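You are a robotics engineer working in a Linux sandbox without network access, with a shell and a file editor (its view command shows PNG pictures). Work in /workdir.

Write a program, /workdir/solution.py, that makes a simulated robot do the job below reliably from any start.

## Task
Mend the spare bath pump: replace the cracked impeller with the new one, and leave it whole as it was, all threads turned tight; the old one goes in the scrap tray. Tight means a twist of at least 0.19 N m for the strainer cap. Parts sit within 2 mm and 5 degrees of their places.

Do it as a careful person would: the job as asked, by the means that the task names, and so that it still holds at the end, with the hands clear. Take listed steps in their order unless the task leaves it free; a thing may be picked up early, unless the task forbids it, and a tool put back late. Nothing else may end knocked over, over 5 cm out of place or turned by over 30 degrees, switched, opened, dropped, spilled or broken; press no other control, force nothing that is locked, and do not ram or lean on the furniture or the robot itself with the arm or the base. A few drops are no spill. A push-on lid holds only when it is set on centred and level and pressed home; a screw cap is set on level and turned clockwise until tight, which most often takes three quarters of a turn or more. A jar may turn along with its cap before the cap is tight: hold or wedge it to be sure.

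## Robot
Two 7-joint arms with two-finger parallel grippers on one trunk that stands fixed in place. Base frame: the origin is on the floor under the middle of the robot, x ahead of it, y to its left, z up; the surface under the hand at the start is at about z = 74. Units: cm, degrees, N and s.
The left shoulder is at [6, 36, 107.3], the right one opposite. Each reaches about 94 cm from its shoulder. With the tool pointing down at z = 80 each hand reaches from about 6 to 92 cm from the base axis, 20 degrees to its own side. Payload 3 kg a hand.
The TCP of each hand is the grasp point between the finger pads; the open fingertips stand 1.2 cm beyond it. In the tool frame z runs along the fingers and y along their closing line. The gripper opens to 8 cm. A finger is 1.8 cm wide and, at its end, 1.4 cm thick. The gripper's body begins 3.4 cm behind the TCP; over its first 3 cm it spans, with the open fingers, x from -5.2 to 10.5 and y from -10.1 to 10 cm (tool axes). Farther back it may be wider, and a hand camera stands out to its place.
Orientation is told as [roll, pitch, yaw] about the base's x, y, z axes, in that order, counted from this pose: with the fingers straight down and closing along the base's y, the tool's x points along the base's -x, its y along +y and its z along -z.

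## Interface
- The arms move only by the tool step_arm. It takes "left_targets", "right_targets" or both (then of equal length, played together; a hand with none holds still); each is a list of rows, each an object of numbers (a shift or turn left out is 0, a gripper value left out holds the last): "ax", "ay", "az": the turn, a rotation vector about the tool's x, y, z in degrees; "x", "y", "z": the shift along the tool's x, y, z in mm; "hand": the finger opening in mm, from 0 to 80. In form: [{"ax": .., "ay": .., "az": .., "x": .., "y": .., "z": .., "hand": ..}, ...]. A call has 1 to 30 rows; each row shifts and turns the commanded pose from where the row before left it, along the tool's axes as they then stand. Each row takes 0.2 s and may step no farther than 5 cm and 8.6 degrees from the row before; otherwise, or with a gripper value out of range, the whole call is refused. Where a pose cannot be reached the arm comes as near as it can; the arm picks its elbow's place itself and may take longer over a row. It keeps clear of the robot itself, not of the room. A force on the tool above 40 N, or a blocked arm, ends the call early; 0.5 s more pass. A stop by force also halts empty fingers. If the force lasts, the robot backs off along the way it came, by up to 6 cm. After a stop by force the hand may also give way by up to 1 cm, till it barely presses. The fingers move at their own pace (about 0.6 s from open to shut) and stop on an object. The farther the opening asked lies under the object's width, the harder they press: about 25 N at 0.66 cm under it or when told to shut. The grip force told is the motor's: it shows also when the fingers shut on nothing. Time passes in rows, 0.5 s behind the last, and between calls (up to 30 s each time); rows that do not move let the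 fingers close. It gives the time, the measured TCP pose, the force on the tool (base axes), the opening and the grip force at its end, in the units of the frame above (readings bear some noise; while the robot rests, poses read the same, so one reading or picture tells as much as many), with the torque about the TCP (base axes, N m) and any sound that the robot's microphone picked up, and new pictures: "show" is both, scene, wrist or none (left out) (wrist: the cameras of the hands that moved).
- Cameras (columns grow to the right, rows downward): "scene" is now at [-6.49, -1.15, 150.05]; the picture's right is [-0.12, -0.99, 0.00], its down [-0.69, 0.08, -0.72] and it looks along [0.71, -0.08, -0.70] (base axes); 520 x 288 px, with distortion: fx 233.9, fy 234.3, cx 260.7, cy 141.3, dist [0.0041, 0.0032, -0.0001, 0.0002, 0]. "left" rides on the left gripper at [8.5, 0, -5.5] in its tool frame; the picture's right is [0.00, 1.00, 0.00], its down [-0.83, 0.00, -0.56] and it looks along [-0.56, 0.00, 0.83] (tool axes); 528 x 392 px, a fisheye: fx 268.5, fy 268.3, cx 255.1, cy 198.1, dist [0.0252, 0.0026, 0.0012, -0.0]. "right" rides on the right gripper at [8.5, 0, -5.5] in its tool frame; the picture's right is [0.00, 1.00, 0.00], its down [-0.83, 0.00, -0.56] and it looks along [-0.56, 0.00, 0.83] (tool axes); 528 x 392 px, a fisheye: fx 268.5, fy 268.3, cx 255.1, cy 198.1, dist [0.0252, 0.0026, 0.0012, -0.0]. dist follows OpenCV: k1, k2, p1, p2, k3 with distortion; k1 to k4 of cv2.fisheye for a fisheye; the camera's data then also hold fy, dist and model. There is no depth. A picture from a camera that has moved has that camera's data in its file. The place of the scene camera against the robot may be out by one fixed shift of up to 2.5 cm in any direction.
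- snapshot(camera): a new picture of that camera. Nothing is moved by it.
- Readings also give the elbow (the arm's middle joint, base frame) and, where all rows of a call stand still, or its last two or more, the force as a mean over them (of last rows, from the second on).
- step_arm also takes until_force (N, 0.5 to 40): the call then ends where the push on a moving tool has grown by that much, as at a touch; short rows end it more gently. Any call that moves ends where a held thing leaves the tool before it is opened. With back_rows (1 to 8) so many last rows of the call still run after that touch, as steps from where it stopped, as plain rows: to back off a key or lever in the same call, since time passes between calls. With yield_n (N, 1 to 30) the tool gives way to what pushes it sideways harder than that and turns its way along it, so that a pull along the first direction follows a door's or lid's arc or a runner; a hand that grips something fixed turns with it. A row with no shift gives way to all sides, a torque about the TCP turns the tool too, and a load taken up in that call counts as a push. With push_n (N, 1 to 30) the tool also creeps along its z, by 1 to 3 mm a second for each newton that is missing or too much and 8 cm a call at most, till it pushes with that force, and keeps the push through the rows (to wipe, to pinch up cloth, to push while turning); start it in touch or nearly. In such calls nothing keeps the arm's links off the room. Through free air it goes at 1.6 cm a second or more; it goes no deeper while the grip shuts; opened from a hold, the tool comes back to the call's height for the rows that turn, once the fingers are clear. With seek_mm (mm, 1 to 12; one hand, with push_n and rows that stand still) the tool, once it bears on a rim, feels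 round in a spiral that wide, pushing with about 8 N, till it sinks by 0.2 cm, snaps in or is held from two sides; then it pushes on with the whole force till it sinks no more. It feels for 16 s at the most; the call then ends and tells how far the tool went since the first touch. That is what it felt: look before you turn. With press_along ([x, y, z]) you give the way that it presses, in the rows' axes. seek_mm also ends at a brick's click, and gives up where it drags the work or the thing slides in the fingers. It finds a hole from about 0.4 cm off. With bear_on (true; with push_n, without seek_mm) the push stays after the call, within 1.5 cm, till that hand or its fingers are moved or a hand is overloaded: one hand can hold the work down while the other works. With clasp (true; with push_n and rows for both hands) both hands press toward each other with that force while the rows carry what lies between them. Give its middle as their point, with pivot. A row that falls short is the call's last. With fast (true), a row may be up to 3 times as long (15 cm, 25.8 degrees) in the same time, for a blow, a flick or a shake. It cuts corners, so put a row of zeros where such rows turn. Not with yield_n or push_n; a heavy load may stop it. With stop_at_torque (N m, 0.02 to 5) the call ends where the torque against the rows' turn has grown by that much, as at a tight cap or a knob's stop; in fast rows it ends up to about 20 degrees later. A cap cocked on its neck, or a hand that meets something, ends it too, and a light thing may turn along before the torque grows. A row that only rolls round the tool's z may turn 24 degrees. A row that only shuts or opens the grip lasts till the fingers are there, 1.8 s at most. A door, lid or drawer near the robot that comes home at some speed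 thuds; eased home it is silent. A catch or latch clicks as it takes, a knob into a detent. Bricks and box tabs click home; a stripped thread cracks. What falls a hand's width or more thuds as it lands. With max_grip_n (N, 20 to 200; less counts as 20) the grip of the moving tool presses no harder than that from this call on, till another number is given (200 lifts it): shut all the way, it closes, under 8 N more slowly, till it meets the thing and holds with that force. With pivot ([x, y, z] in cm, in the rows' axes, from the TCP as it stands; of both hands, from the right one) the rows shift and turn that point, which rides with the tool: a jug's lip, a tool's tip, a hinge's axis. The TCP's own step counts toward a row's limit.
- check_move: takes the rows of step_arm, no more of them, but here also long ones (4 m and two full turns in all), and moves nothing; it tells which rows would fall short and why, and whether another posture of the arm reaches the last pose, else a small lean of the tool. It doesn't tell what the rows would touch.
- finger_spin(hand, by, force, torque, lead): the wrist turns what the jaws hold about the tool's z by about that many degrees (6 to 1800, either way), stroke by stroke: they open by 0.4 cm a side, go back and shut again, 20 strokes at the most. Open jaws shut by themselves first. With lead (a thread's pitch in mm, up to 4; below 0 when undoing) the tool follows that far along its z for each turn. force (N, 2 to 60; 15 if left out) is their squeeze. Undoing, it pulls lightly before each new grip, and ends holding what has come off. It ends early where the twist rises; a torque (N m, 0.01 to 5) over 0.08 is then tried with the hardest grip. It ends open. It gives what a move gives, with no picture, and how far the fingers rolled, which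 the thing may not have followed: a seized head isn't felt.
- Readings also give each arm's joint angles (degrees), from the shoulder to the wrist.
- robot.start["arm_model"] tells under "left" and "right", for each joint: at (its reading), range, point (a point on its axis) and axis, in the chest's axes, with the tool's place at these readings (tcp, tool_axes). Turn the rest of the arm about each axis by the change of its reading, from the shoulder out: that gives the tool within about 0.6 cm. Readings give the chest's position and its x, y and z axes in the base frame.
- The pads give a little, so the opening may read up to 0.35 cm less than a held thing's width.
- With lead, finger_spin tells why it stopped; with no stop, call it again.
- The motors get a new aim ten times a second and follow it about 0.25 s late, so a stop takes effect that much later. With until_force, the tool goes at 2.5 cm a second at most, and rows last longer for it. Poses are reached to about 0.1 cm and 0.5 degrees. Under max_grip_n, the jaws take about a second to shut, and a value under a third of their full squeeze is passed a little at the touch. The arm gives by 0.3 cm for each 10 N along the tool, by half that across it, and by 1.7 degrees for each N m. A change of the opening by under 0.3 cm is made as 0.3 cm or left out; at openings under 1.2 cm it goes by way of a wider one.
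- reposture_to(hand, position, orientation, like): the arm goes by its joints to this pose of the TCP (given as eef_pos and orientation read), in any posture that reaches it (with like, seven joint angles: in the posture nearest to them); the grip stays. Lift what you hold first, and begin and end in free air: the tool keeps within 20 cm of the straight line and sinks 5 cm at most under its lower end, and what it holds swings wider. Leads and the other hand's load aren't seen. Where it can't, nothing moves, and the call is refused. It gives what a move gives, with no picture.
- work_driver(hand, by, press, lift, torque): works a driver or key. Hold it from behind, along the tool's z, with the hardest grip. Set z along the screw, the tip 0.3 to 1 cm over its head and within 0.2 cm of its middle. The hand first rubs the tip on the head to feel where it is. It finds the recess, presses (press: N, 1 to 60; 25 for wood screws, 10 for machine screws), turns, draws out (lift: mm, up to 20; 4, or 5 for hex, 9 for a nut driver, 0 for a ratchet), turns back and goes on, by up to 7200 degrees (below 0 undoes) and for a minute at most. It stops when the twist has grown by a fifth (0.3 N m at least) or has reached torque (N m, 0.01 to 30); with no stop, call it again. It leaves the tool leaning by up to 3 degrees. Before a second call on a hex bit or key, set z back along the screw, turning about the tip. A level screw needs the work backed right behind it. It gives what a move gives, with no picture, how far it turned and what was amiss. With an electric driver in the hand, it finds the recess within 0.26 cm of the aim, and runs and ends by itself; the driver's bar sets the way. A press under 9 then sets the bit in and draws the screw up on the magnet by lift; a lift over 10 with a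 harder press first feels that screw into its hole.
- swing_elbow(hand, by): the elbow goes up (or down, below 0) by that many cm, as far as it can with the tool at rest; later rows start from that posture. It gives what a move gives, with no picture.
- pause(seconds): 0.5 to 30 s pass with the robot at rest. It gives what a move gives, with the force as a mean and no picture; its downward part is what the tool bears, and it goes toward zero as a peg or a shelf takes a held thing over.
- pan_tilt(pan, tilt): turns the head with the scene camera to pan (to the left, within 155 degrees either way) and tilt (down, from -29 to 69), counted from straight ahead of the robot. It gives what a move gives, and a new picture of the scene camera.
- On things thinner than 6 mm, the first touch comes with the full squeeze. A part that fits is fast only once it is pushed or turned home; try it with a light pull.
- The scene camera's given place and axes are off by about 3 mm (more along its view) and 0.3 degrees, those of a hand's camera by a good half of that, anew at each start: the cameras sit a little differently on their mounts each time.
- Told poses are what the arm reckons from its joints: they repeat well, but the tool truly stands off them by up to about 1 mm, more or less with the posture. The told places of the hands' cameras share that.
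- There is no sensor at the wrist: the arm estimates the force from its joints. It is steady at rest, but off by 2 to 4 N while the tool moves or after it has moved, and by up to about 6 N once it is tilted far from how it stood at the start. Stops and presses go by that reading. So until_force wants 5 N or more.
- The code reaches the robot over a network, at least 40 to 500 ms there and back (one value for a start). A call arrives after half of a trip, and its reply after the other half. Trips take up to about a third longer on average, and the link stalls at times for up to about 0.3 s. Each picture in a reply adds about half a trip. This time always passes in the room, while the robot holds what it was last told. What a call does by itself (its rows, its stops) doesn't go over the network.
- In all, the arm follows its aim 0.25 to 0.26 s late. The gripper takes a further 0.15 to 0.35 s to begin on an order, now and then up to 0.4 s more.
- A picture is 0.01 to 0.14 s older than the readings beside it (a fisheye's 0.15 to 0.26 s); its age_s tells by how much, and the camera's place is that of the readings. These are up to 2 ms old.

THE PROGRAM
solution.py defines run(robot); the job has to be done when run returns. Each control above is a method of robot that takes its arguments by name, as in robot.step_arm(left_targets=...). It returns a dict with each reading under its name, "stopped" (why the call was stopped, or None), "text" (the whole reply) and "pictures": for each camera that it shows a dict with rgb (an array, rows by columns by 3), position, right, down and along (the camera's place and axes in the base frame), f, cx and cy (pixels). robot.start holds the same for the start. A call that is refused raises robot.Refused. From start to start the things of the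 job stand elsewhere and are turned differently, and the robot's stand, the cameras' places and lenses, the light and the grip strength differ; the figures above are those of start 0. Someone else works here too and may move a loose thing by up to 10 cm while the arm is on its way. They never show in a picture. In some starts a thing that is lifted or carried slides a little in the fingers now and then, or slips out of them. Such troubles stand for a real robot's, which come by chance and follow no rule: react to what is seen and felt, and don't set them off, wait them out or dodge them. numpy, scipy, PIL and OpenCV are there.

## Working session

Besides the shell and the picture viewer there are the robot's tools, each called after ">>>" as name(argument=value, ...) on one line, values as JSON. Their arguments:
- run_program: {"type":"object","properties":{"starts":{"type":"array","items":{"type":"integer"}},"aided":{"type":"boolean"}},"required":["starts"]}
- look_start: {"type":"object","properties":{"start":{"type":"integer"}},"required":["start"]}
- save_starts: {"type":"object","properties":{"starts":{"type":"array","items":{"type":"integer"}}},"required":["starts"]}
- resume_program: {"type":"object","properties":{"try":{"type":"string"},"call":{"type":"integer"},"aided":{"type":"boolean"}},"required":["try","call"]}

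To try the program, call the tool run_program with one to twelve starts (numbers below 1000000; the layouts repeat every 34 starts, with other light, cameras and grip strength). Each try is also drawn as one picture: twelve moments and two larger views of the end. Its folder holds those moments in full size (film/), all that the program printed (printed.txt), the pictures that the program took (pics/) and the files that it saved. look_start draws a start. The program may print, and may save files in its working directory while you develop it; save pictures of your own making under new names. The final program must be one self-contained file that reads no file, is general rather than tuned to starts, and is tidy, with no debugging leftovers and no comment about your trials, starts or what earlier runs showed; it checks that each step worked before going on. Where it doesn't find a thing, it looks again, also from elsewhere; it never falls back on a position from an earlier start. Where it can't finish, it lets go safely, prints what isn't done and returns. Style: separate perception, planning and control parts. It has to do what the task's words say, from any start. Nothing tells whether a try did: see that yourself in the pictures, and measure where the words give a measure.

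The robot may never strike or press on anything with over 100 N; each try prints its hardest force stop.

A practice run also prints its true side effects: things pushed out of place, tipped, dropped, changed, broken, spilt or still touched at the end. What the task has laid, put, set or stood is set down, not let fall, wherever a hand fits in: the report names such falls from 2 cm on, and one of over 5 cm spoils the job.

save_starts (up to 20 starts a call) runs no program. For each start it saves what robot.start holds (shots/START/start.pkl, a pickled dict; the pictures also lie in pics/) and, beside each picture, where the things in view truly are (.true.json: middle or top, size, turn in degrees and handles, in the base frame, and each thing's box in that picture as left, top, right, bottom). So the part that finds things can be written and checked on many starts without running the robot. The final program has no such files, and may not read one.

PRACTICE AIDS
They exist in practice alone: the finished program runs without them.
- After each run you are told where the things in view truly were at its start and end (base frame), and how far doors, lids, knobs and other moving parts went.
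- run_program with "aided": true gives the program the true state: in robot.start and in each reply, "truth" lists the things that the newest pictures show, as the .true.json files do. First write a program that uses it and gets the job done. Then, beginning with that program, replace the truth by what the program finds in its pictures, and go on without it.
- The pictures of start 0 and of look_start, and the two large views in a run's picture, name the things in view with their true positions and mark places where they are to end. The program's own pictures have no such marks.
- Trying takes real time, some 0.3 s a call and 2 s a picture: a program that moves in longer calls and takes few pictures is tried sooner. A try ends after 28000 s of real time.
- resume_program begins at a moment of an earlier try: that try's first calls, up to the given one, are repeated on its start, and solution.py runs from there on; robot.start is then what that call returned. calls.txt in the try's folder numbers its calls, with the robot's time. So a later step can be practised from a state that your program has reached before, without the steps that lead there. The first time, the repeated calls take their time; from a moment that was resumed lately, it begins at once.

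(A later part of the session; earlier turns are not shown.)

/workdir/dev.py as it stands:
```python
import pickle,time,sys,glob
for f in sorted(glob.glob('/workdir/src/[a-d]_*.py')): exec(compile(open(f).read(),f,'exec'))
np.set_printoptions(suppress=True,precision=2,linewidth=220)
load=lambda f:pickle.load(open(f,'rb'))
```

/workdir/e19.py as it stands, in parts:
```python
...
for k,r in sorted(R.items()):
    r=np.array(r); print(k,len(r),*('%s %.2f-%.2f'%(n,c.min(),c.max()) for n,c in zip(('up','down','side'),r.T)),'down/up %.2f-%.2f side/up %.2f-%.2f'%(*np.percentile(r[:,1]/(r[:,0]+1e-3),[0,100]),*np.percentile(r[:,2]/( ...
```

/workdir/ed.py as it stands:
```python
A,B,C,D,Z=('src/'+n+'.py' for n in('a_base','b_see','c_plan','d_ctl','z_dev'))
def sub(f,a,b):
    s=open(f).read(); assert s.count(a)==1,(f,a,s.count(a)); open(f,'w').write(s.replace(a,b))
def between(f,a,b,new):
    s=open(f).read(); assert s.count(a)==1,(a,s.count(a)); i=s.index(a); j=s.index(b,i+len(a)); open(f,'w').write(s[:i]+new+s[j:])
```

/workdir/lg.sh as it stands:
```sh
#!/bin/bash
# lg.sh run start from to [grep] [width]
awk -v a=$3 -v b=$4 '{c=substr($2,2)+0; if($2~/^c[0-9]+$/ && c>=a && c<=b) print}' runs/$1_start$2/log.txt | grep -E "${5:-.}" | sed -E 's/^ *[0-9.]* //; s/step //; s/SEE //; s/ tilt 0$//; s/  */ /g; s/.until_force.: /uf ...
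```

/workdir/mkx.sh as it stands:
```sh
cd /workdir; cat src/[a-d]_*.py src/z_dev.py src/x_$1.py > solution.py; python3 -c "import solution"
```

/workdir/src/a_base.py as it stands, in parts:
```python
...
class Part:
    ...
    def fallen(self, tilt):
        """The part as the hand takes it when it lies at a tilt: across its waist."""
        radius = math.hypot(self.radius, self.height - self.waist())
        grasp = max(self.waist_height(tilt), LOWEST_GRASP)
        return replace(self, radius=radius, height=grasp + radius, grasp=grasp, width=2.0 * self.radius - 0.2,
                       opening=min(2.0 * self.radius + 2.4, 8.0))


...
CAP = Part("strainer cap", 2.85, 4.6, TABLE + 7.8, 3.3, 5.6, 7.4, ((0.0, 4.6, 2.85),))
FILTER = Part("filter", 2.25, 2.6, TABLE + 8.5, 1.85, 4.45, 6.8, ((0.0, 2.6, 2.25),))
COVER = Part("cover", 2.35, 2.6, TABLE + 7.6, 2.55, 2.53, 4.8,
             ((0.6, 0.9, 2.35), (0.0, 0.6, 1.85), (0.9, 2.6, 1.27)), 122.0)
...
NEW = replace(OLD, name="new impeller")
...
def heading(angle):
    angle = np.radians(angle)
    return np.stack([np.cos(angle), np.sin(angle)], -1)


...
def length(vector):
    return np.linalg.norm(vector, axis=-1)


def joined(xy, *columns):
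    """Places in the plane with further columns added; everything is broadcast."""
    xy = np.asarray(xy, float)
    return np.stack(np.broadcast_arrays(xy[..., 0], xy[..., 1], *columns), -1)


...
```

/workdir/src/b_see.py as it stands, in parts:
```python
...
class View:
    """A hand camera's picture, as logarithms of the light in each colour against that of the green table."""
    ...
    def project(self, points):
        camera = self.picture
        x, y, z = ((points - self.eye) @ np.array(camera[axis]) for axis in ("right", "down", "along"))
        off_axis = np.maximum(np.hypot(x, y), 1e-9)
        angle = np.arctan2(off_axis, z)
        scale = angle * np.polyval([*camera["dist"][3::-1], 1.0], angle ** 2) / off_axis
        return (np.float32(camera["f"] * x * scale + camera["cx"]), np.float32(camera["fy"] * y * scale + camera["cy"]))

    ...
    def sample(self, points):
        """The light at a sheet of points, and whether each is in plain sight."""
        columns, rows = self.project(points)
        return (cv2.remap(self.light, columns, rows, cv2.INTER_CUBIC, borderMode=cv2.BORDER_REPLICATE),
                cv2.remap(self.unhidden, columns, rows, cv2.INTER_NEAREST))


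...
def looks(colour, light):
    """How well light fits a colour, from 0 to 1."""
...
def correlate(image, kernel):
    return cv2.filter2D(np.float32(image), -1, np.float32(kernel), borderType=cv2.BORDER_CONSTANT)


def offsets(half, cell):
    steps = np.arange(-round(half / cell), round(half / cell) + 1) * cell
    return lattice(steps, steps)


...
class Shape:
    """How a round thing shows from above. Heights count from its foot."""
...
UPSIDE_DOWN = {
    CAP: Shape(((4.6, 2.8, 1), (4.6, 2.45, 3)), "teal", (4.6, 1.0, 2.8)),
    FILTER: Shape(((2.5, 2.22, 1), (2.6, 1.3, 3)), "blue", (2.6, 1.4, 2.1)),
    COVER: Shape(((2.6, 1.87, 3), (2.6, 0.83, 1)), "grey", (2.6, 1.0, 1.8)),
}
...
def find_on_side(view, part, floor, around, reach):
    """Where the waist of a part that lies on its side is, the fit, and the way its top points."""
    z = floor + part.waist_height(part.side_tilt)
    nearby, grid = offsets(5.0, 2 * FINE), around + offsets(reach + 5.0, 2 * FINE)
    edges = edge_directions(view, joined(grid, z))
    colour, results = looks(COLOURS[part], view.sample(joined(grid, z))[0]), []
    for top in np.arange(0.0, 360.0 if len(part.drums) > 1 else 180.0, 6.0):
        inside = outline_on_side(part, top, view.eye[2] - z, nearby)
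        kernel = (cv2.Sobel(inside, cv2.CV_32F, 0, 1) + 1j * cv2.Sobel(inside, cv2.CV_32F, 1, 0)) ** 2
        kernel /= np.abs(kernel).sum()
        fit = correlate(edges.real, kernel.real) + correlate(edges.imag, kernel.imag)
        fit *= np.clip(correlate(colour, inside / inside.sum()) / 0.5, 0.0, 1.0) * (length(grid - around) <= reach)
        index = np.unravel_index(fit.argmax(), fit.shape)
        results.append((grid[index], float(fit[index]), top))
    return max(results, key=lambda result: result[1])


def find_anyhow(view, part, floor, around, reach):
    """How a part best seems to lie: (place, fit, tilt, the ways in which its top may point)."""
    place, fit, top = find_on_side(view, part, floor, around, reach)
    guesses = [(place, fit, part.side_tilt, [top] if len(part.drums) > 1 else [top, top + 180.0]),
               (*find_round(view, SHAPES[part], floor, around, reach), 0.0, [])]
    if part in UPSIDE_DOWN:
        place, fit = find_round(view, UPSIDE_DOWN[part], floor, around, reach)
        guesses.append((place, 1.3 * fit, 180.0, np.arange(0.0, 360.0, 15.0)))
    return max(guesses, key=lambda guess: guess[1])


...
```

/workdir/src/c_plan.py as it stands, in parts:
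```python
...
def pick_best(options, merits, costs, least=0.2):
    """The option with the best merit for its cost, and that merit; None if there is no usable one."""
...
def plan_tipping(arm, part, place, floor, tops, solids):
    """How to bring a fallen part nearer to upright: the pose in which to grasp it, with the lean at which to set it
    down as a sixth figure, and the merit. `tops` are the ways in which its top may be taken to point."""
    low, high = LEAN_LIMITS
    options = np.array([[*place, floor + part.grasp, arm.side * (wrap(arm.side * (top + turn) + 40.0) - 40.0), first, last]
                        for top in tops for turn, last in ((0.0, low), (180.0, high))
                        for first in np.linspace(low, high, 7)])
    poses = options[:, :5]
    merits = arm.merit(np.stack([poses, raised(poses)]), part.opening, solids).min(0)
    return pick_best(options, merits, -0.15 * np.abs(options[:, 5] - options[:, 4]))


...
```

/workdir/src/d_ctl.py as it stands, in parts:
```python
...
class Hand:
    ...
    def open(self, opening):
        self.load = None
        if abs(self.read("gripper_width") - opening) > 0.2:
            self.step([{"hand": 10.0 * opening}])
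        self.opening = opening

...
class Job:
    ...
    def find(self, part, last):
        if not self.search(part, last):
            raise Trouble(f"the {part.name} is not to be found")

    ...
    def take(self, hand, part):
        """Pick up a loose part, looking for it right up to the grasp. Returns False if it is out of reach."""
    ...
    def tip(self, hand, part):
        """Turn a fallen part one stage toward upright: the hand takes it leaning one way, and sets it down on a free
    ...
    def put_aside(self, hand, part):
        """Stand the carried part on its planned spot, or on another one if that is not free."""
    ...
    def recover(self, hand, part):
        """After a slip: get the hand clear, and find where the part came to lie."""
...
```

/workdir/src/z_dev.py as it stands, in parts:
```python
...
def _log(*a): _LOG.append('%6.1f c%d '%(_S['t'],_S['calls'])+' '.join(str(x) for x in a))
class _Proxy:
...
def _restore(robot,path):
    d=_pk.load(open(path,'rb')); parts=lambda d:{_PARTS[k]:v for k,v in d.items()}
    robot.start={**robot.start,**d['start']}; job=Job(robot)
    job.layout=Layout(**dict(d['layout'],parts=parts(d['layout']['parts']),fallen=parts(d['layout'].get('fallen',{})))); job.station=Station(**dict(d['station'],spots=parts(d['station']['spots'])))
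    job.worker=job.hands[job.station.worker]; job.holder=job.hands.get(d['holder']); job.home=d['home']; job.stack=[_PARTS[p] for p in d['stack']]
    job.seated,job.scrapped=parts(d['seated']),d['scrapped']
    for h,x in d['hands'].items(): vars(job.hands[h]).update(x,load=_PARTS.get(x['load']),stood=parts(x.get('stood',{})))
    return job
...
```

```bash
cd /workdir && ./lg.sh 030 14 60 480 'ANY|STOP|CALC (find_p|plan_t)|askew| 0.0 \[' 210 | sed 's/the force on the tool.*//; s/put_in.//; s/find.search.make_out/mo/' | cut -c1-150 | tail -62
```

```text
c225 ANY v037 rescue/fetch/bring/take/mo:filter [77.38 -24.46] fit 0.67 0.0 [] true [77.4, -24.7, 75.3] 0
c232 r rescue/fetch/bring/take/grasp:filter 1 0.0 [77.44, -24.53, 75.88] F [1.4, 0.4, 0.9] Tz 0.13 0.18 w 4.43 26.9 
c240 r rescue/fetch/bring/stand/lower:filter 12 {uf5.0} [64.98, -17.94, 75.88] F [0.3, -0.6, -0.3] Tz 0.07 0.14 w 4.43 26.8 STOP row 12 
c255 l rescue/hold_pump:filter 1 0.0 [70.95, -5.56, 79.4] F [-3.9, 0.5, -0.4] Tz 0.57 -0.13 w 5.56 27.3 
c263 r take/grasp:filter 1 0.0 [64.97, -17.9, 75.89] F [1.0, 0.4, -0.2] Tz 0.15 0.62 w 4.43 27.3 
c284 r take/grasp:cap 1 0.0 [75.14, -16.0, 77.33] F [1.4, -0.1, 0.8] Tz 0.03 0.48 w 5.67 27.3 
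c306 CALC find_patch [71.42 -5.23]
c313 r take_out/grasp_askew:cap 1 80.0 [70.88, -5.87, 90.61] F [-0.1, -0.4, 0.7] Tz -0.11 0.34 w 7.97 0.0 
c314 r take_out/grasp_askew/on_pump/sight/travel:cap 1 [70.88, -5.86, 89.87] F [1.9, -0.9, 1.9] Tz 0.08 0.33 w 7.97 0.1 
c315 repo r take_out/grasp_askew/on_pump/sight/travel:cap 0 [70.87, -5.86, 89.85] F [1.8, -0.8, 1.7] Tz 0.08 0.35 w 7.97 0.1 
c316 v057 take_out/grasp_askew/on_pump/sight:cap cap foot 81.80 [71.85 -4.78] fit 0.25 off [0.95 1.09] err [0.55 0.42] [82.1, 89.5] tilt 28
c317 CALC find_patch [71.32 -5.14]
c318 r take_out/grasp_askew/travel:cap 4 [71.31, -5.15, 91.37] F [-0.2, -0.7, 0.6] Tz -0.1 0.32 w 7.97 0.1 
c319 repo r take_out/grasp_askew/travel:cap 0 [71.3, -5.12, 91.32] F [-0.5, -0.5, 1.3] Tz -0.03 0.32 w 7.97 0.0 
c320 r take_out/grasp_askew:cap 11 {uf8.0} [71.39, -5.18, 85.92] F [0.7, 0.0, 3.0] Tz 0.18 0.34 w 7.97 0.0 
c321 r take_out/grasp_askew:cap 1 0.0 [71.35, -5.19, 85.91] F [0.0, -0.4, 2.8] Tz 0.08 0.33 w 6.89 26.4 
c322 r take_out/lift:cap 7 [71.31, -5.16, 91.9] F [1.5, 1.1, -1.0] Tz -0.04 0.55 w 1.89 0.0 STOP row 7 the held thing left the tool
c328 CALC find_patch None
c331 ANY v061 take_out/recover/search/make_out:cap [81.27 -11.24] fit 0.33 180.0 [0. 15.] true [81.7, -11.8, 76.3] 180
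c334 ANY v062 take_out/recover/search/make_out:cap [81.71 -11.63] fit 0.75 180.0 [0. 15.] true [81.7, -11.8, 76.3] 180
c334 CALC plan_tipping (([81.71, -11.63, 76.3 , 90. , -28. , 48. ]), 1.9041748046875)
c342 r take/tip:cap 1 0.0 [81.72, -11.64, 76.29] F [1.3, -0.5, 0.4] Tz 0.19 0.52 w 5.7 27.1 
c350 r take/tip/lower:cap 13 {uf5.0} [77.68, -15.65, 77.17] F [1.3, -0.9, 1.8] Tz 0.27 0.44 w 5.7 26.6 STOP row 9 
c351 r take/tip/lower:cap 6 {uf8.0} [77.67, -15.67, 77.17] F [1.8, -0.3, 2.0] Tz 0.31 0.47 w 5.7 26.8 STOP row 3 
c357 ANY v063 take/mo:cap [76.39 -15.99] fit 0.40 90.0 [0. 180.] true [77.2, -16.6, 76.8] 91
c360 ANY v064 take/mo:cap [77.11 -16.83] fit 0.41 90.0 [0. 180.] true [77.2, -16.6, 76.8] 91
c360 CALC plan_tipping (([77.11, -16.83, 76.85, 180. , -2.67, 48. ]), 1.4398269653320312)
c367 r take/tip:cap 1 0.0 [77.1, -16.87, 76.9] F [0.6, -1.2, 0.1] Tz 0.2 0.52 w 3.38 26.9 
c372 ANY v065 take/mo:cap [76.39 -16.95] fit 0.41 90.0 [174. 354.] true [77.2, -17.5, 76.8] 91
c375 ANY v066 take/mo:cap [77.23 -17.07] fit 0.41 90.0 [0. 180.] true [77.2, -17.5, 76.8] 91
c375 CALC plan_tipping (([77.23, -17.07, 76.85, 180. , -2.67, 48. ]), 1.6043472290039062)
c379 r take/tip:cap 1 0.0 [77.24, -17.1, 76.85] F [1.1, -0.4, 1.0] Tz 0.1 0.53 w 3.38 26.9 
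c384 ANY v067 take/mo:cap [76.27 -17.07] fit 0.43 90.0 [174. 354.] true [77.2, -17.8, 76.8] 91
c387 ANY v068 take/mo:cap [76.63 -17.31] fit 0.39 90.0 [0. 180.] true [77.2, -17.8, 76.8] 91
c387 CALC plan_tipping (([76.63, -17.31, 76.85, 180. , -15.33, 48. ]), 1.5428237915039062)
c391 r take/tip:cap 1 0.0 [76.65, -17.31, 76.88] F [1.2, -0.2, 0.8] Tz 0.11 0.51 w 3.38 27.1 
c396 ANY v069 take/mo:cap [76.27 -17.19] fit 0.40 90.0 [0. 180.] true [77.2, -17.9, 76.8] 91
c399 ANY v070 take/mo:cap [76.63 -17.55] fit 0.40 90.0 [0. 180.] true [77.2, -17.9, 76.8] 91
c399 CALC plan_tipping (([76.63, -17.55, 76.85, 180. , -15.33, 48. ]), 1.7429885864257812)
c403 r take/tip:cap 1 0.0 [76.63, -17.59, 76.88] F [-0.2, -0.1, 1.2] Tz 0.27 0.54 w 3.38 26.9 
c408 ANY v071 take/mo:cap [76.27 -17.67] fit 0.38 90.0 [0. 180.] true [77.1, -18.3, 76.8] 90
c411 ANY v072 take/mo:cap [77.11 -17.79] fit 0.42 90.0 [0. 180.] true [77.1, -18.3, 76.8] 90
c411 CALC plan_tipping (([77.11, -17.79, 76.85, 180. , -15.33, 48. ]), 0.8575057983398438)
c415 r take/tip:cap 1 0.0 [77.08, -17.79, 76.82] F [0.9, -0.3, 0.8] Tz -0.01 0.33 w 3.35 26.9 
c420 ANY v073 take/mo:cap [76.39 -18.03] fit 0.37 90.0 [6. 186.] true [77.1, -18.6, 76.8] 90
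c423 ANY v074 take/mo:cap [77.11 -18.03] fit 0.41 90.0 [0. 180.] true [77.1, -18.6, 76.8] 90
c423 CALC plan_tipping (([77.11, -18.03, 76.85, 180. , -15.33, 48. ]), 1.0705413818359375)
c427 r take/tip:cap 1 0.0 [77.1, -18.03, 76.87] F [0.6, 0.1, -0.8] Tz 0.1 0.49 w 3.35 27.4 
c432 ANY v075 take/mo:cap [76.15 -18.15] fit 0.37 90.0 [0. 180.] true [77.1, -18.8, 76.8] 90
c435 ANY v076 take/mo:cap [77.11 -18.27] fit 0.42 90.0 [0. 180.] true [77.1, -18.8, 76.8] 90
c435 CALC plan_tipping (([77.11, -18.27, 76.85, 180. , -15.33, 48. ]), 1.2788238525390625)
c439 r take/tip:cap 1 0.0 [77.1, -18.26, 76.85] F [1.1, -0.8, -0.7] Tz 0.1 0.54 w 3.38 26.8 
c444 ANY v077 take/mo:cap [77.23 -18.87] fit 0.38 90.0 [90. 270.] true [77.1, -19.0, 76.8] 90
c447 ANY v078 take/mo:cap [77.11 -18.39] fit 0.43 90.0 [0. 180.] true [77.1, -19.0, 76.8] 90
c447 CALC plan_tipping (([77.11, -18.39, 76.85, 180. , -15.33, 48. ]), 1.3812637329101562)
c451 r take/tip:cap 1 0.0 [77.15, -18.39, 76.93] F [0.1, 0.3, 2.9] Tz 0.07 0.55 w 3.4 27.1 
c456 ANY v079 take/mo:cap [76.15 -18.39] fit 0.38 90.0 [0. 180.] true [77.1, -19.0, 76.8] 90
c459 ANY v080 take/mo:cap [77.11 -18.63] fit 0.42 90.0 [0. 180.] true [77.1, -19.0, 76.8] 90
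c459 CALC plan_tipping (([77.11, -18.63, 76.85, 180. , -15.33, 48. ]), 1.5829315185546875)
c463 r take/tip:cap 1 0.0 [77.09, -18.64, 76.86] F [0.3, -0.1, 0.3] Tz 0.11 0.65 w 3.38 26.7 
c468 ANY v081 take/mo:cap [76.39 -18.63] fit 0.42 90.0 [0. 180.] true [77.1, -19.3, 76.8] 90
c471 ANY v082 take/mo:cap [76.51 -18.87] fit 0.40 90.0 [0. 180.] true [77.1, -19.3, 76.8] 90
```

```bash
cd /workdir && python3 - <<'EOF'
from dev import *
ims=[]
for f in ['runs/030_start14/v%03d.pkl'%n for n in (63,64,66,70,77,78)]+['runs/030_start14/v%03d.pkl'%n for n in (57,62)]:
    p=load(f); v=View(p,p['hand'][p['cam']][1]); t=[t for t in p['truth'] if t['name']=='strainer cap'][0]
    g=np.array(t['centre'][:2])+offsets(5,0.04); c,r=v.project(joined(g,t['centre'][2]))
    ims.append(cv2.remap(p['rgb'],c,r,cv2.INTER_CUBIC)[...,::-1])
cv2.imwrite('view/a.png',np.vstack([np.hstack(ims[:4]),np.hstack(ims[4:])]))
EOF
```

```text
(no output)
```

View /workdir/view/a.png

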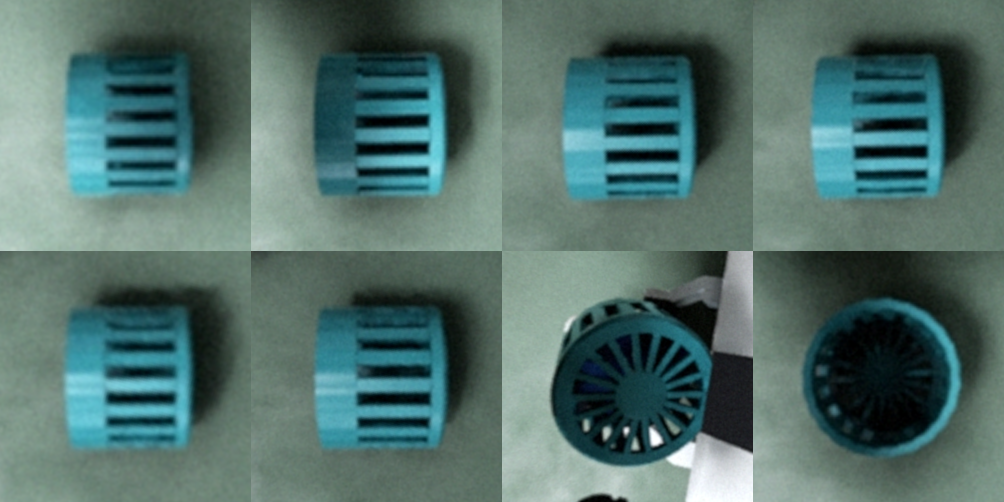

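```bash
cd /workdir && python3 - <<'EOF'
from ed import *
sub(B,"for top in np.arange(0.0, 360.0 if len(part.drums) > 1 else 180.0, 6.0):","for top in np.arange(0.0, 180.0 if part is FILTER else 360.0, 6.0):")
sub(B,'''        kernel /= np.abs(kernel).sum()
''','''        kernel /= np.abs(kernel).sum()
        if part is CAP:
            slots = (np.abs(nearby @ heading(top) - 0.65) < 1.35) & (np.abs(nearby @ heading(top + 90.0)) < 2.0)
            kernel = 0.6 * kernel - 0.4 * np.exp(2j * np.radians(top)) * slots / slots.sum()
''')
sub(B,"[top] if len(part.drums) > 1 else [top, top + 180.0]","[top, top + 180.0] if part is FILTER else [top]")
sub(B,'''    """Where the waist of a part that lies on its side is, the fit, and the way its top points."""''','''    """Where the waist of a part that lies on its side is, the fit, and the way its top points.

    The outline tells that; for the cap, so do its slots. The filter looks the same from either end."""''')
EOF
python3 e19.py '02[3-9]_start14' 030_start14 022_start9 2>&1 | grep -E "strain" | cut -c1-220
```

```text
(no output)
```

```bash
cd /workdir && python3 e19.py 030_start14 2>&1 | tail -5 | cut -c1-220
```

```text
('new im', 0, 'far') 1 up 0.37-0.37 down 0.00-0.00 side 0.22-0.22 down/up 0.00-0.00 side/up 0.59-0.59
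('strain', 0, 'far') 12 up 0.36-0.44 down 0.14-0.36 side 0.10-0.19 down/up 0.38-0.92 side/up 0.26-0.49
('strain', 90, 'near') 12 up 0.07-0.09 down 0.25-0.28 side 0.35-0.40 down/up 2.97-4.04 side/up 3.87-5.58 [0.36 0.   0.12 0.12 0.17] [96. 90. 90. 90. 90.]
('strain', 180, 'far') 1 up 0.15-0.15 down 0.25-0.25 side 0.07-0.07 down/up 1.72-1.72 side/up 0.50-0.50
('strain', 180, 'near') 1 up 0.24-0.24 down 0.59-0.59 side 0.22-0.22 down/up 2.46-2.46 side/up 0.94-0.94
```

```bash
cd /workdir && python3 e19.py '02[3-9]_start14' 030_start14 2>&1 | cut -c1-200 | tail -32
```

```text
('cover', 0, 'far') 12 up 0.42-0.56 down 0.23-0.34 side 0.32-0.39 down/up 0.51-0.69 side/up 0.59-0.80
('cover', 0, 'near') 8 up 0.34-0.55 down 0.19-0.32 side 0.22-0.38 down/up 0.52-0.67 side/up 0.59-0.79
('cover', 180, 'far') 2 up 0.45-0.45 down 0.21-0.22 side 0.27-0.28 down/up 0.47-0.49 side/up 0.60-0.61
('cover', 180, 'near') 1 up 0.29-0.29 down 0.55-0.55 side 0.41-0.41 down/up 1.89-1.89 side/up 1.39-1.39
('cracke', 0, 'far') 12 up 0.39-0.45 down 0.00-0.00 side 0.25-0.29 down/up 0.00-0.00 side/up 0.55-0.66
('filter', 0, 'far') 12 up 0.60-0.71 down 0.18-0.22 side 0.25-0.27 down/up 0.27-0.32 side/up 0.36-0.44
('filter', 0, 'near') 12 up 0.64-0.74 down 0.18-0.23 side 0.23-0.33 down/up 0.26-0.32 side/up 0.33-0.47
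('filter', 90, 'near') 10 up 0.22-0.33 down 0.18-0.23 side 0.51-0.63 down/up 0.65-0.99 side/up 1.79-2.67 [0.24 0.24 0.27 0.12 0.12] [90. 90. 90. 90. 90.]
('filter', 180, 'far') 11 up 0.43-0.72 down 0.46-0.71 side 0.25-0.29 down/up 0.97-1.11 side/up 0.36-0.66
('filter', 180, 'near') 9 up 0.67-0.74 down 0.65-0.74 side 0.25-0.29 down/up 0.91-1.08 side/up 0.35-0.42
('new im', 0, 'far') 12 up 0.16-0.52 down 0.00-0.00 side 0.04-0.23 down/up 0.00-0.00 side/up 0.24-0.54
('new im', 0, 'near') 7 up 0.50-0.58 down 0.00-0.00 side 0.17-0.28 down/up 0.00-0.00 side/up 0.35-0.53
('new im', 115, 'far') 9 up 0.17-0.25 down 0.00-0.00 side 0.33-0.47 down/up 0.00-0.00 side/up 1.29-2.70 [1.33 1.33 1.44 1.44 1.08] [  6.   6.   6.   6. 354.]
('new im', 115, 'near') 6 up 0.09-0.22 down 0.00-0.00 side 0.31-0.43 down/up 0.00-0.00 side/up 2.00-3.61 [1.32 1.32 1.2  0.96 0.85] [270. 270. 270.   6.   0.]
('strain', 0, 'far') 12 up 0.18-0.40 down 0.19-0.33 side 0.09-0.21 down/up 0.71-1.28 side/up 0.43-0.56
('strain', 0, 'near') 12 up 0.08-0.48 down 0.19-0.32 side 0.07-0.19 down/up 0.61-2.71 side/up 0.39-1.04
('strain', 90, 'near') 12 up 0.07-0.09 down 0.23-0.28 side 0.35-0.42 down/up 2.56-4.04 side/up 3.87-5.58 [0.38 0.38 0.27 0.27 0.27] [300. 300. 300. 300. 300.]
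('strain', 180, 'far') 1 up 0.15-0.15 down 0.25-0.25 side 0.07-0.07 down/up 1.72-1.72 side/up 0.50-0.50
('strain', 180, 'near') 4 up 0.18-0.24 down 0.58-0.64 side 0.19-0.22 down/up 2.46-3.62 side/up 0.87-1.20
```

```bash
cd /workdir && python3 - <<'EOF'
from ed import *
sub(B,"guesses.append((place, 1.3 * fit, 180.0,","guesses.append((place, fit * (1.3 if part is FILTER else 1.0), 180.0,")
EOF
cat > src/x_tip.py <<'EOF'
def run(robot):
    R=_Proxy(robot); job=_restore(R,'/workdir/runs/021_start14/s226_put_in_NEW.pkl'); w=job.worker; L=job.layout
    try:
        for part,n in ((COVER,1),(COVER,2),(CAP,1),(CAP,2),(NEW,1)):
          try:
            L.fallen[part]=(0.0,np.arange(0,360,15.))
            for k in range(n):
                job.tip(w,part); L.fallen.pop(part); job.find(part,L.parts[part][0]); print(part.name[:6],k,L.fallen.get(part,(0,[]))[0])
                if part not in L.fallen: break
                if k<n-1 and len(L.fallen[part][1])==1: L.fallen[part]=(L.fallen[part][0],[L.fallen[part][1][0]+180])
            _log('NOW')
            if job.take(w,part): job.put_aside(w,part); print('ok')
            else: print('out of reach')
          except Slipped as e: print(e); job.recover(w,part)
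    except Exception: print(_tb.format_exc()[-500:])
    open('log.txt','w').write('\n'.join(_LOG)+'\n')
EOF
bash mkx.sh tip
```

```text
(no output)
```

>>> resume_program(try="021_start14", call=226, aided=true)

```text
start 14: the program ran to its end; ended at 685 s after 222 calls; force stops 1, the hardest at 40 N; side effects: pump body is still touched; picture: runs/031_start14/film.png
truly, at the start (base frame, cm): spare bath pump middle [76.2, -12.1, 78.1], turned 96.0 degrees; new impeller middle [63.1, 19.9, 75.9], turned 108.0 degrees; pump filter middle [77.2, -12.0, 83.8], turned 96.0 degrees; strainer cap middle [77.2, -12.0, 83.3], turned 96.0 degrees; pump scrap top [67.8, -30.1, 74.4], turned 109.0 degrees; spares dish middle [63.1, 19.9, 74.8], turned 108.0 degrees; yellow t-shirt middle [42.2, 31.6, 77.2], its own corners (two of the hem, then the upper outer ends) [[50.1, 32.0, 74.1], [42.9, 31.2, 74.1], [37.3, 41.4, 74.1], [47.7, 23.9, 74.1]], the middle of its top edge [33.8, 33.8, 74.5], 20% lying open; scrap tray middle [67.8, -30.1, 74.8], turned 109.0 degrees; blue shorts middle [43.1, -49.6, 77.4], its own corners (two of the hem, then the upper outer ends) [[47.7, -50.6, 74.1], [46.8, -37.7, 74.1], [36.4, -37.8, 74.5], [33.8, -52.6, 74.2]], the middle of its top edge [41.1, -42.0, 74.1], 18% lying open; spare bath pump leaflet middle [42.6, -9.5, 87.3], turned 88.0 degrees
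truly, at the end (base frame, cm): spare bath pump middle [70.7, -6.8, 78.1], turned 153.0 degrees; new impeller middle [63.3, -19.6, 75.5], turned -30.0 degrees; pump cover middle [48.8, -32.3, 75.5], turned 143.0 degrees; pump filter middle [79.2, -24.0, 75.3], turned 148.0 degrees; strainer cap middle [77.9, -13.6, 76.8], turned 148.0 degrees; cracked impeller middle [68.0, -30.2, 75.9], turned 148.0 degrees; pump scrap top [67.8, -30.1, 74.4], turned 109.0 degrees; scrap tray middle [67.8, -30.1, 74.8], turned 109.0 degrees; spares dish middle [63.1, 19.9, 74.8], turned 108.0 degrees; spare bath pump leaflet middle [42.6, -9.5, 87.3], turned 88.0 degrees
the cover slipped from the fingers
cover 0 0
out of reach
strain 0 90.0
ok
strain 0 90.0
strain 1 90.0
Traceback (most recent call last):
  File "solution.py", line 1953, in run
    if job.take(w,part): job.put_aside(w,part); print('ok')
       ~~~~~~~~^^^^^^^^
  File "solution.py", line 1330, in take
    raise Trouble(f"the {part.name} could not be picked up")
<run_path>.Trouble: the strainer cap could not be picked up
```

```bash
cd /workdir && ./lg.sh 031 14 0 900 'ANY|NOW|left the|CALC plan_t|tip:.* 0.0 \[' 210 | sed 's/the force on the tool.*//; s/put_in.//; s/find.search.make_out/mo/; s/ F \[.*\] Tz [^w]*/ /' | cut -c1-120 | head -90
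```

```text
c0 CALC plan_tipping (([57.25, -13.87, 75.7 , 165. , -28. , 48. ]), 2.361663818359375)
c6 r tip:cover 1 0.0 [57.24, -13.85, 75.68] w 4.48 27.3 
c12 r tip/travel:cover 4 [55.22, -35.87, 79.23] w 3.48 0.1 STOP row 4 the held thing left the tool
c17 ANY v001 recover/mo:cover [48.69 -32.27] fit 0.39 0.0 [] true [48.8, -32.3, 75.5] 5
c20 ANY v002 recover/mo:cover [48.7 -32.29] fit 0.33 0.0 [] true [48.8, -32.3, 75.5] 5
c20 CALC plan_tipping (None, 0.0)
c23 ANY v003 mo:cover [48.73 -32.23] fit 0.32 0.0 [] true [48.8, -32.3, 75.5] 5
c26 ANY v004 mo:cover [48.76 -32.32] fit 0.33 0.0 [] true [48.8, -32.3, 75.5] 5
c26 NOW
c26 CALC plan_tipping (([75.15, -15.79, 76.3 , 90. , -28. , 48. ]), 1.8173065185546875)
c30 r tip:cap 1 0.0 [75.14, -15.81, 76.31] w 5.67 27.5 
c43 ANY v005 mo:cap [74.91 -15.79] fit 0.36 90.0 [240.] true [74.9, -16.0, 76.8] 91
c46 ANY v006 mo:cap [74.19 -15.31] fit 0.37 90.0 [240.] true [74.9, -16.0, 76.8] 91
c46 NOW
c46 CALC plan_tipping (([74.19, -15.31, 76.85, 60. , -28. , 48. ]), 1.0823745727539062)
c50 r take/tip:cap 1 0.0 [74.2, -15.33, 76.93] w 5.59 26.8 
c63 ANY v007 take/mo:cap [74.27 -15.33] fit 0.45 0.0 [] true [74.3, -15.5, 76.3] 0
c66 ANY v008 take/mo:cap [74.3 -15.3] fit 0.47 0.0 [] true [74.3, -15.5, 76.3] 0
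c81 CALC plan_tipping (([75.18, -15.89, 76.3 , 90. , -28. , 48. ]), 1.8742942810058594)
c88 r tip:cap 1 0.0 [75.19, -15.88, 76.27] w 5.59 27.2 
c101 ANY v012 mo:cap [74.94 -16.13] fit 0.35 90.0 [240.] true [75.0, -16.3, 76.8] 90
c104 ANY v013 mo:cap [74.34 -15.65] fit 0.34 90.0 [240.] true [75.0, -16.3, 76.8] 90
c104 CALC plan_tipping (([74.34, -15.65, 76.85, -120. , 22.67, 48. ]), 1.1636066436767578)
c108 r tip:cap 1 0.0 [74.33, -15.64, 76.85] w 5.62 27.3 
c119 ANY v014 mo:cap [77.06 -12.65] fit 0.40 90.0 [240.] true [77.9, -13.6, 76.8] 90
c122 ANY v015 mo:cap [77.06 -12.77] fit 0.36 90.0 [234.] true [77.9, -13.6, 76.8] 90
c122 NOW
c122 CALC plan_tipping (([77.06, -12.77, 76.85, -126. , 48. , -28. ]), 0.23985071068148045)
c129 ANY v016 take/mo:cap [77.78 -13.25] fit 0.33 90.0 [234.] true [77.9, -13.6, 76.8] 90
c132 ANY v017 take/mo:cap [77.18 -12.89] fit 0.36 90.0 [234.] true [77.9, -13.6, 76.8] 90
c132 CALC plan_tipping (([77.18, -12.89, 76.85, -126. , 48. , -28. ]), 0.23985071068148045)
c139 ANY v018 take/mo:cap [77.9 -13.37] fit 0.34 90.0 [240.] true [77.9, -13.6, 76.8] 90
c142 ANY v019 take/mo:cap [77.18 -12.89] fit 0.36 90.0 [234.] true [77.9, -13.6, 76.8] 90
c142 CALC plan_tipping (([77.18, -12.89, 76.85, -126. , 48. , -28. ]), 0.23985071068148045)
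c149 ANY v020 take/mo:cap [77.9 -13.37] fit 0.34 90.0 [240.] true [77.9, -13.6, 76.8] 90
c152 ANY v021 take/mo:cap [77.18 -12.89] fit 0.36 90.0 [234.] true [77.9, -13.6, 76.8] 90
c152 CALC plan_tipping (([77.18, -12.89, 76.85, -126. , 48. , -28. ]), 0.23985071068148045)
c159 ANY v022 take/mo:cap [77.06 -12.53] fit 0.33 90.0 [234.] true [77.9, -13.6, 76.8] 90
c162 ANY v023 take/mo:cap [77.06 -12.77] fit 0.36 90.0 [234.] true [77.9, -13.6, 76.8] 90
c162 CALC plan_tipping (([77.06, -12.77, 76.85, -126. , 48. , -28. ]), 0.23985071068148045)
c169 ANY v024 take/mo:cap [77.9 -13.49] fit 0.34 90.0 [240.] true [77.9, -13.6, 76.8] 90
c172 ANY v025 take/mo:cap [77.3 -12.89] fit 0.36 90.0 [234.] true [77.9, -13.6, 76.8] 90
c172 CALC plan_tipping (([77.3 , -12.89, 76.85, -126. , 48. , -28. ]), 0.23985071068148045)
c179 ANY v026 take/mo:cap [77.9 -13.49] fit 0.33 90.0 [240.] true [77.9, -13.6, 76.8] 90
c182 ANY v027 take/mo:cap [77.3 -12.89] fit 0.35 90.0 [234.] true [77.9, -13.6, 76.8] 90
c182 CALC plan_tipping (([77.3 , -12.89, 76.85, -126. , 48. , -28. ]), 0.23985071068148045)
c189 ANY v028 take/mo:cap [77.9 -13.37] fit 0.34 90.0 [240.] true [77.9, -13.6, 76.8] 90
c192 ANY v029 take/mo:cap [77.18 -12.89] fit 0.37 90.0 [234.] true [77.9, -13.6, 76.8] 90
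c192 CALC plan_tipping (([77.18, -12.89, 76.85, -126. , 48. , -28. ]), 0.23985071068148045)
c199 ANY v030 take/mo:cap [77.78 -13.49] fit 0.34 90.0 [240.] true [77.9, -13.6, 76.8] 90
c202 ANY v031 take/mo:cap [77.3 -12.89] fit 0.36 90.0 [234.] true [77.9, -13.6, 76.8] 90
c202 CALC plan_tipping (([77.3 , -12.89, 76.85, -126. , 48. , -28. ]), 0.23985071068148045)
c209 ANY v032 take/mo:cap [76.94 -12.65] fit 0.35 90.0 [234.] true [77.9, -13.6, 76.8] 90
c212 ANY v033 take/mo:cap [77.06 -12.77] fit 0.35 90.0 [234.] true [77.9, -13.6, 76.8] 90
c212 CALC plan_tipping (([77.06, -12.77, 76.85, -126. , 48. , -28. ]), 0.23985071068148045)
c219 ANY v034 take/mo:cap [77.06 -12.77] fit 0.33 90.0 [234.] true [77.9, -13.6, 76.8] 90
c222 ANY v035 take/mo:cap [77.18 -12.77] fit 0.34 90.0 [240.] true [77.9, -13.6, 76.8] 90
```

```bash
cd /workdir && ./lg.sh 031 14 104 131 '.' 230 | grep -v repo | sed 's/the force on the tool//; s/find.search.make_out/mo/; s/ Tz [^w]*/ /' | cut -c1-150; grep -c "passed its limit" runs/031_start14/log.txt;  grep "passed its limit" runs/031_start14/log.txt | cut -c1-250
```

```text
c104 ANY v013 mo:cap [74.34 -15.65] fit 0.34 90.0 [240.] true [75.0, -16.3, 76.8] 90
c104 CALC plan_tipping (([74.34, -15.65, 76.85, -120. , 22.67, 48. ]), 1.1636066436767578)
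c105 r tip/travel:cap 2 [74.38, -15.72, 82.34] F [1.3, 1.5, -1.5] w 7.99 0.2 
c107 r tip:cap 11 {uf8.0} [74.36, -15.76, 76.86] F [1.2, -0.5, 3.5] w 7.99 0.0 
c108 r tip:cap 1 0.0 [74.33, -15.64, 76.85] F [0.4, 0.6, 1.6] w 5.62 27.3 
c109 r tip/lift:cap 3 [74.31, -15.63, 79.87] F [1.4, 0.3, 0.7] w 5.62 26.4 
c110 r tip/travel:cap 4 [76.32, -15.6, 79.92] F [0.6, -0.3, 0.1] w 5.62 26.9 
c112 r tip/lower:cap 15 {uf5.0} [76.35, -15.68, 77.48] F [1.0, -0.6, 0.6] w 5.59 26.9 STOP row 11  changed by as much as was asked
c113 r tip/lower:cap 7 {uf8.0} [76.35, -15.68, 77.48] F [1.8, -0.9, 2.0] w 5.59 26.7 STOP row 3  changed by as much as was asked
c114 r tip:cap 1 62.199999999999996 [76.33, -15.58, 77.48] F [2.0, 0.1, 0.6] w 6.21 0.1 
c115 r tip:cap 1 80.0 [76.33, -15.58, 77.48] F [2.0, 0.1, 0.6] w 7.99 0.0 
c116 r tip:cap 4 [76.3, -15.65, 82.89] F [1.7, -0.1, 0.0] w 7.99 0.1 
c117 r mo/look_down_on/travel:cap 3 [74.1, -19.39, 94.78] F [1.3, 0.1, -0.4] w 7.99 0.0 
c119 ANY v014 mo:cap [77.06 -12.65] fit 0.40 90.0 [240.] true [77.9, -13.6, 76.8] 90
c120 r mo/look_down_on/travel:cap 2 [74.91, -16.4, 86.94] F [0.6, -0.7, 1.0] w 7.99 0.2 
c122 ANY v015 mo:cap [77.06 -12.77] fit 0.36 90.0 [234.] true [77.9, -13.6, 76.8] 90
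c122 NOW
c122 CALC plan_tipping (([77.06, -12.77, 76.85, -126. , 48. , -28. ]), 0.23985071068148045)
c123 r take/tip/travel:cap 3 [77.05, -12.78, 82.36] F [1.7, 0.1, 0.1] w 7.99 0.0 
c125 r take/tip:cap 11 {uf8.0} [77.08, -12.76, 78.59] F [0.6, 0.5, -0.6] w 7.99 0.2 STOP row 10  changed by as much as was asked
c126 r take/tip:cap 4 [77.09, -12.78, 84.13] F [0.4, 0.1, 0.0] w 7.99 0.1 
c127 r take/mo/look_down_on/travel:cap 3 [74.86, -16.51, 94.86] F [1.3, 0.5, -0.6] w 7.99 0.1 
c129 ANY v016 take/mo:cap [77.78 -13.25] fit 0.33 90.0 [234.] true [77.9, -13.6, 76.8] 90
c130 r take/mo/look_down_on/travel:cap 2 [75.74, -16.97, 87.0] F [1.4, 0.9, 0.0] w 7.99 0.2 
1
 676.6 c215 step r take/tip:strainer_cap 11 {'until_force': 8.0}  [77.03, -12.74, 78.22] F [1.2, 0.4, 0.2] Tz 0.15 0.51 w 7.99 0.0 j4 89.2 STOP stopped in row 10 (right hand): the force on the tool passed its limit at 40 N (the readings are from afte
```

```bash
cd /workdir && python3 - <<'EOF'
from dev import *
ims=[];m=[]
for f in ['runs/031_start14/v%03d.pkl'%n for n in (5,6,15,16)]:
    p=load(f); v=View(p,p['hand'][p['cam']][1]); t=[t for t in p['truth'] if t['name']=='strainer cap'][0]
    g=np.array(t['centre'][:2])+offsets(5,0.04); c,r=v.project(joined(g,t['centre'][2]))
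    ims.append(cv2.remap(p['rgb'],c,r,cv2.INTER_CUBIC)[...,::-1]); m.append(np.uint8(255*looks('teal',v.sample(joined(g,t['centre'][2]))[0]))[...,None].repeat(3,2))
cv2.imwrite('view/a.png',np.vstack([np.hstack(ims),np.hstack(m)]))
EOF
```

```text
(no output)
```

View /workdir/view/a.png

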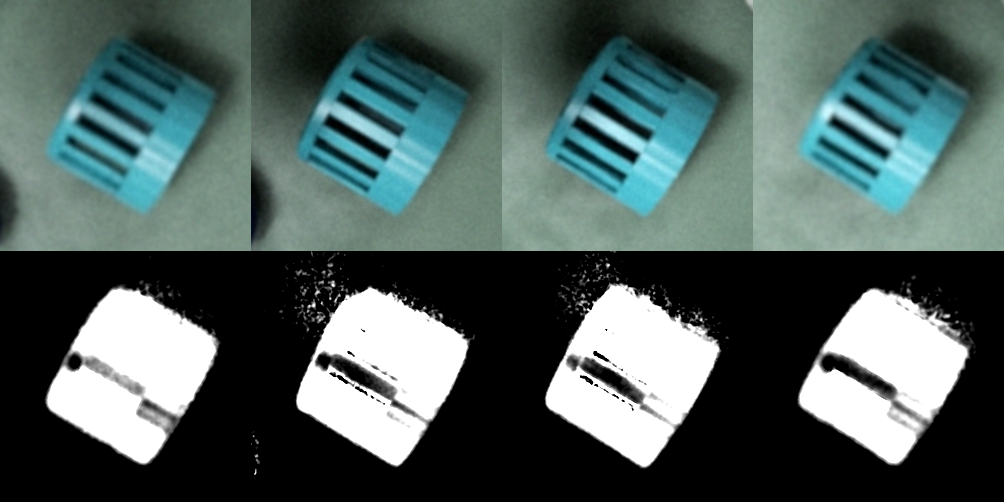

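```bash
cd /workdir && python3 - <<'EOF'
from ed import *
between(B,'''        fit = correlate(edges.real, kernel.real) + correlate(edges.imag, kernel.imag)
        fit *= np.clip(correlate(colour, inside''','def find_anyhow(','''        fit = correlate(edges.real, kernel.real) + correlate(edges.imag, kernel.imag)
        margin = cv2.dilate(inside, np.ones((13, 13))) - inside
        contrast = np.maximum(correlate(colour, inside / inside.sum() - margin / margin.sum()), 0.0)
        score = fit * contrast ** 2 * (length(grid - around) <= reach)
        index = np.unravel_index(score.argmax(), score.shape)
        results.append((score[index], grid[index], float(fit[index] * min(contrast[index] / 0.4, 1.0)), top))
    return max(results, key=lambda result: result[0])[1:]


''')
sub(C,"return pick_best(options, merits, -0.15 * np.abs(options[:, 5] - options[:, 4]))","return pick_best(options, np.minimum(merits, 1.5), -0.03 * np.abs(options[:, 5] - options[:, 4]))")
EOF
sed -i 's/,\*((r\[:5,3\],r\[:5,4\])/,*((np.percentile(r[:,3],[0,50,100]),np.unique(r[:,4]))/' e19.py; python3 e19.py '02[3-9]_start14' '03[01]_start14' 2>&1 | cut -c1-200 | tail -32;  python3 e19.py '031_start14' 2>&1 | cut -c1-200 | grep "'strain', 90"
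```

```text
('cover', 0, 'far') 12 up 0.42-0.56 down 0.23-0.34 side 0.25-0.36 down/up 0.51-0.69 side/up 0.51-0.76
('cover', 0, 'near') 8 up 0.34-0.55 down 0.19-0.32 side 0.21-0.32 down/up 0.52-0.67 side/up 0.54-0.66
('cover', 5, 'far') 1 up 0.39-0.39 down 0.28-0.28 side 0.31-0.31 down/up 0.71-0.71 side/up 0.80-0.80 [0.17 0.17 0.17] [252.]
('cover', 5, 'near') 3 up 0.32-0.34 down 0.24-0.26 side 0.20-0.29 down/up 0.70-0.79 side/up 0.61-0.89 [0.17 0.27 0.27] [264. 282.]
('cover', 180, 'far') 2 up 0.45-0.45 down 0.21-0.22 side 0.20-0.20 down/up 0.47-0.49 side/up 0.44-0.45
('cover', 180, 'near') 1 up 0.29-0.29 down 0.55-0.55 side 0.41-0.41 down/up 1.89-1.89 side/up 1.39-1.39
('cracke', 0, 'far') 12 up 0.39-0.45 down 0.00-0.00 side 0.24-0.27 down/up 0.00-0.00 side/up 0.54-0.65
('filter', 0, 'far') 12 up 0.60-0.71 down 0.18-0.22 side 0.22-0.27 down/up 0.27-0.32 side/up 0.30-0.44
('filter', 0, 'near') 12 up 0.64-0.74 down 0.18-0.23 side 0.23-0.32 down/up 0.26-0.32 side/up 0.33-0.43
('filter', 90, 'near') 10 up 0.22-0.33 down 0.18-0.23 side 0.51-0.63 down/up 0.65-0.99 side/up 1.78-2.67 [0.12 0.25 0.27] [60. 90.]
('filter', 180, 'far') 11 up 0.43-0.72 down 0.46-0.71 side 0.19-0.28 down/up 0.97-1.11 side/up 0.28-0.46
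('filter', 180, 'near') 9 up 0.67-0.74 down 0.65-0.74 side 0.24-0.29 down/up 0.91-1.08 side/up 0.35-0.41
('new im', 0, 'far') 12 up 0.16-0.52 down 0.00-0.00 side 0.05-0.23 down/up 0.00-0.00 side/up 0.30-0.52
('new im', 0, 'near') 7 up 0.50-0.58 down 0.00-0.00 side 0.21-0.27 down/up 0.00-0.00 side/up 0.42-0.53
('new im', 115, 'far') 9 up 0.17-0.25 down 0.00-0.00 side 0.33-0.47 down/up 0.00-0.00 side/up 1.29-2.70 [1.07 1.32 1.44] [  0. 294. 354.]
('new im', 115, 'near') 6 up 0.09-0.22 down 0.00-0.00 side 0.36-0.43 down/up 0.00-0.00 side/up 2.00-4.48 [0.77 1.14 1.32] [  0.   6.  54. 270.]
('strain', 0, 'far') 12 up 0.18-0.40 down 0.19-0.33 side 0.09-0.17 down/up 0.71-1.28 side/up 0.37-0.49
('strain', 0, 'near') 12 up 0.08-0.48 down 0.19-0.32 side 0.08-0.18 down/up 0.61-2.71 side/up 0.36-1.17
('strain', 90, 'near') 12 up 0.07-0.09 down 0.23-0.28 side 0.31-0.42 down/up 2.56-4.04 side/up 3.68-5.24 [0.12 0.24 0.38] [ 90. 300.]
('strain', 180, 'far') 1 up 0.15-0.15 down 0.25-0.25 side 0.07-0.07 down/up 1.72-1.72 side/up 0.47-0.47
('strain', 180, 'near') 4 up 0.18-0.24 down 0.58-0.64 side 0.16-0.19 down/up 2.46-3.62 side/up 0.70-1.07
('strain', 90, 'near') 12 up 0.08-0.11 down 0.28-0.30 side 0.32-0.36 down/up 2.74-3.47 side/up 3.11-4.19 [0.12 0.24 0.49] [240.]
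```

```bash
cd /workdir && python3 - <<'EOF'
from ed import *
sub(B,'''"teal", (4.6, 1.0, 2.8)),''','''"teal", (4.6, 1.0, 2.8), least_fit=0.3),''')
sub(B,'''"blue", (2.6, 1.4, 2.1)),''','''"blue", (2.6, 1.4, 2.1), least_fit=0.15),''')
sub(B,"fit * (1.3 if part is FILTER else 1.0), 180.0,","fit * Shape.least_fit / UPSIDE_DOWN[part].least_fit, 180.0,")
EOF
sed -i 's/in ((COVER,1),(COVER,2),(CAP,1),(CAP,2),(NEW,1)):/in ((CAP,2),(COVER,1),(COVER,2),(NEW,1)):/' src/x_tip.py; bash mkx.sh tip
```

```text
(no output)
```

>>> resume_program(try="021_start14", call=226, aided=true)

```text
start 14: the program ran to its end; ended at 617 s after 175 calls; force stops 0; side effects: pump body is still touched; picture: runs/032_start14/film.png
truly, at the start (base frame, cm): spare bath pump middle [76.2, -12.1, 78.1], turned 96.0 degrees; new impeller middle [63.1, 19.9, 75.9], turned 108.0 degrees; pump filter middle [77.2, -12.0, 83.8], turned 96.0 degrees; strainer cap middle [77.2, -12.0, 83.3], turned 96.0 degrees; pump scrap top [67.8, -30.1, 74.4], turned 109.0 degrees; spares dish middle [63.1, 19.9, 74.8], turned 108.0 degrees; yellow t-shirt middle [42.2, 31.6, 77.2], its own corners (two of the hem, then the upper outer ends) [[50.1, 32.0, 74.1], [42.9, 31.2, 74.1], [37.3, 41.4, 74.1], [47.7, 23.9, 74.1]], the middle of its top edge [33.8, 33.8, 74.5], 20% lying open; scrap tray middle [67.8, -30.1, 74.8], turned 109.0 degrees; blue shorts middle [43.1, -49.6, 77.4], its own corners (two of the hem, then the upper outer ends) [[47.7, -50.6, 74.1], [46.8, -37.7, 74.1], [36.4, -37.8, 74.5], [33.8, -52.6, 74.2]], the middle of its top edge [41.1, -42.0, 74.1], 18% lying open; spare bath pump leaflet middle [42.6, -9.5, 87.3], turned 88.0 degrees
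truly, at the end (base frame, cm): spare bath pump middle [70.5, -7.0, 78.1], turned 153.0 degrees; new impeller middle [63.2, -19.9, 75.5], turned 95.0 degrees; pump cover middle [50.9, -36.3, 75.3], turned 88.0 degrees; pump filter middle [79.2, -24.0, 75.3], turned 148.0 degrees; strainer cap middle [75.2, -16.2, 76.3], turned 124.0 degrees; cracked impeller middle [68.0, -30.2, 75.9], turned 148.0 degrees; pump scrap top [67.8, -30.1, 74.4], turned 109.0 degrees; scrap tray middle [67.8, -30.1, 74.8], turned 109.0 degrees; spare bath pump leaflet middle [42.6, -9.5, 87.3], turned 88.0 degrees; spares dish middle [63.1, 19.9, 74.8], turned 108.0 degrees; blue shorts middle [43.1, -49.6, 77.3], its own corners (two of the hem, then the upper outer ends) [[47.7, -50.6, 74.1], [46.8, -37.7, 74.1], [36.4, -37.8, 74.5], [33.8, -52.6, 74.2]], the middle of its top edge [41.1, -42.0, 74.1], 18% lying open
strain 0 90.0
strain 1 90.0
ok
cover 0 0
out of reach
cover 0 0
out of reach
new im 0 115.0
ok
```

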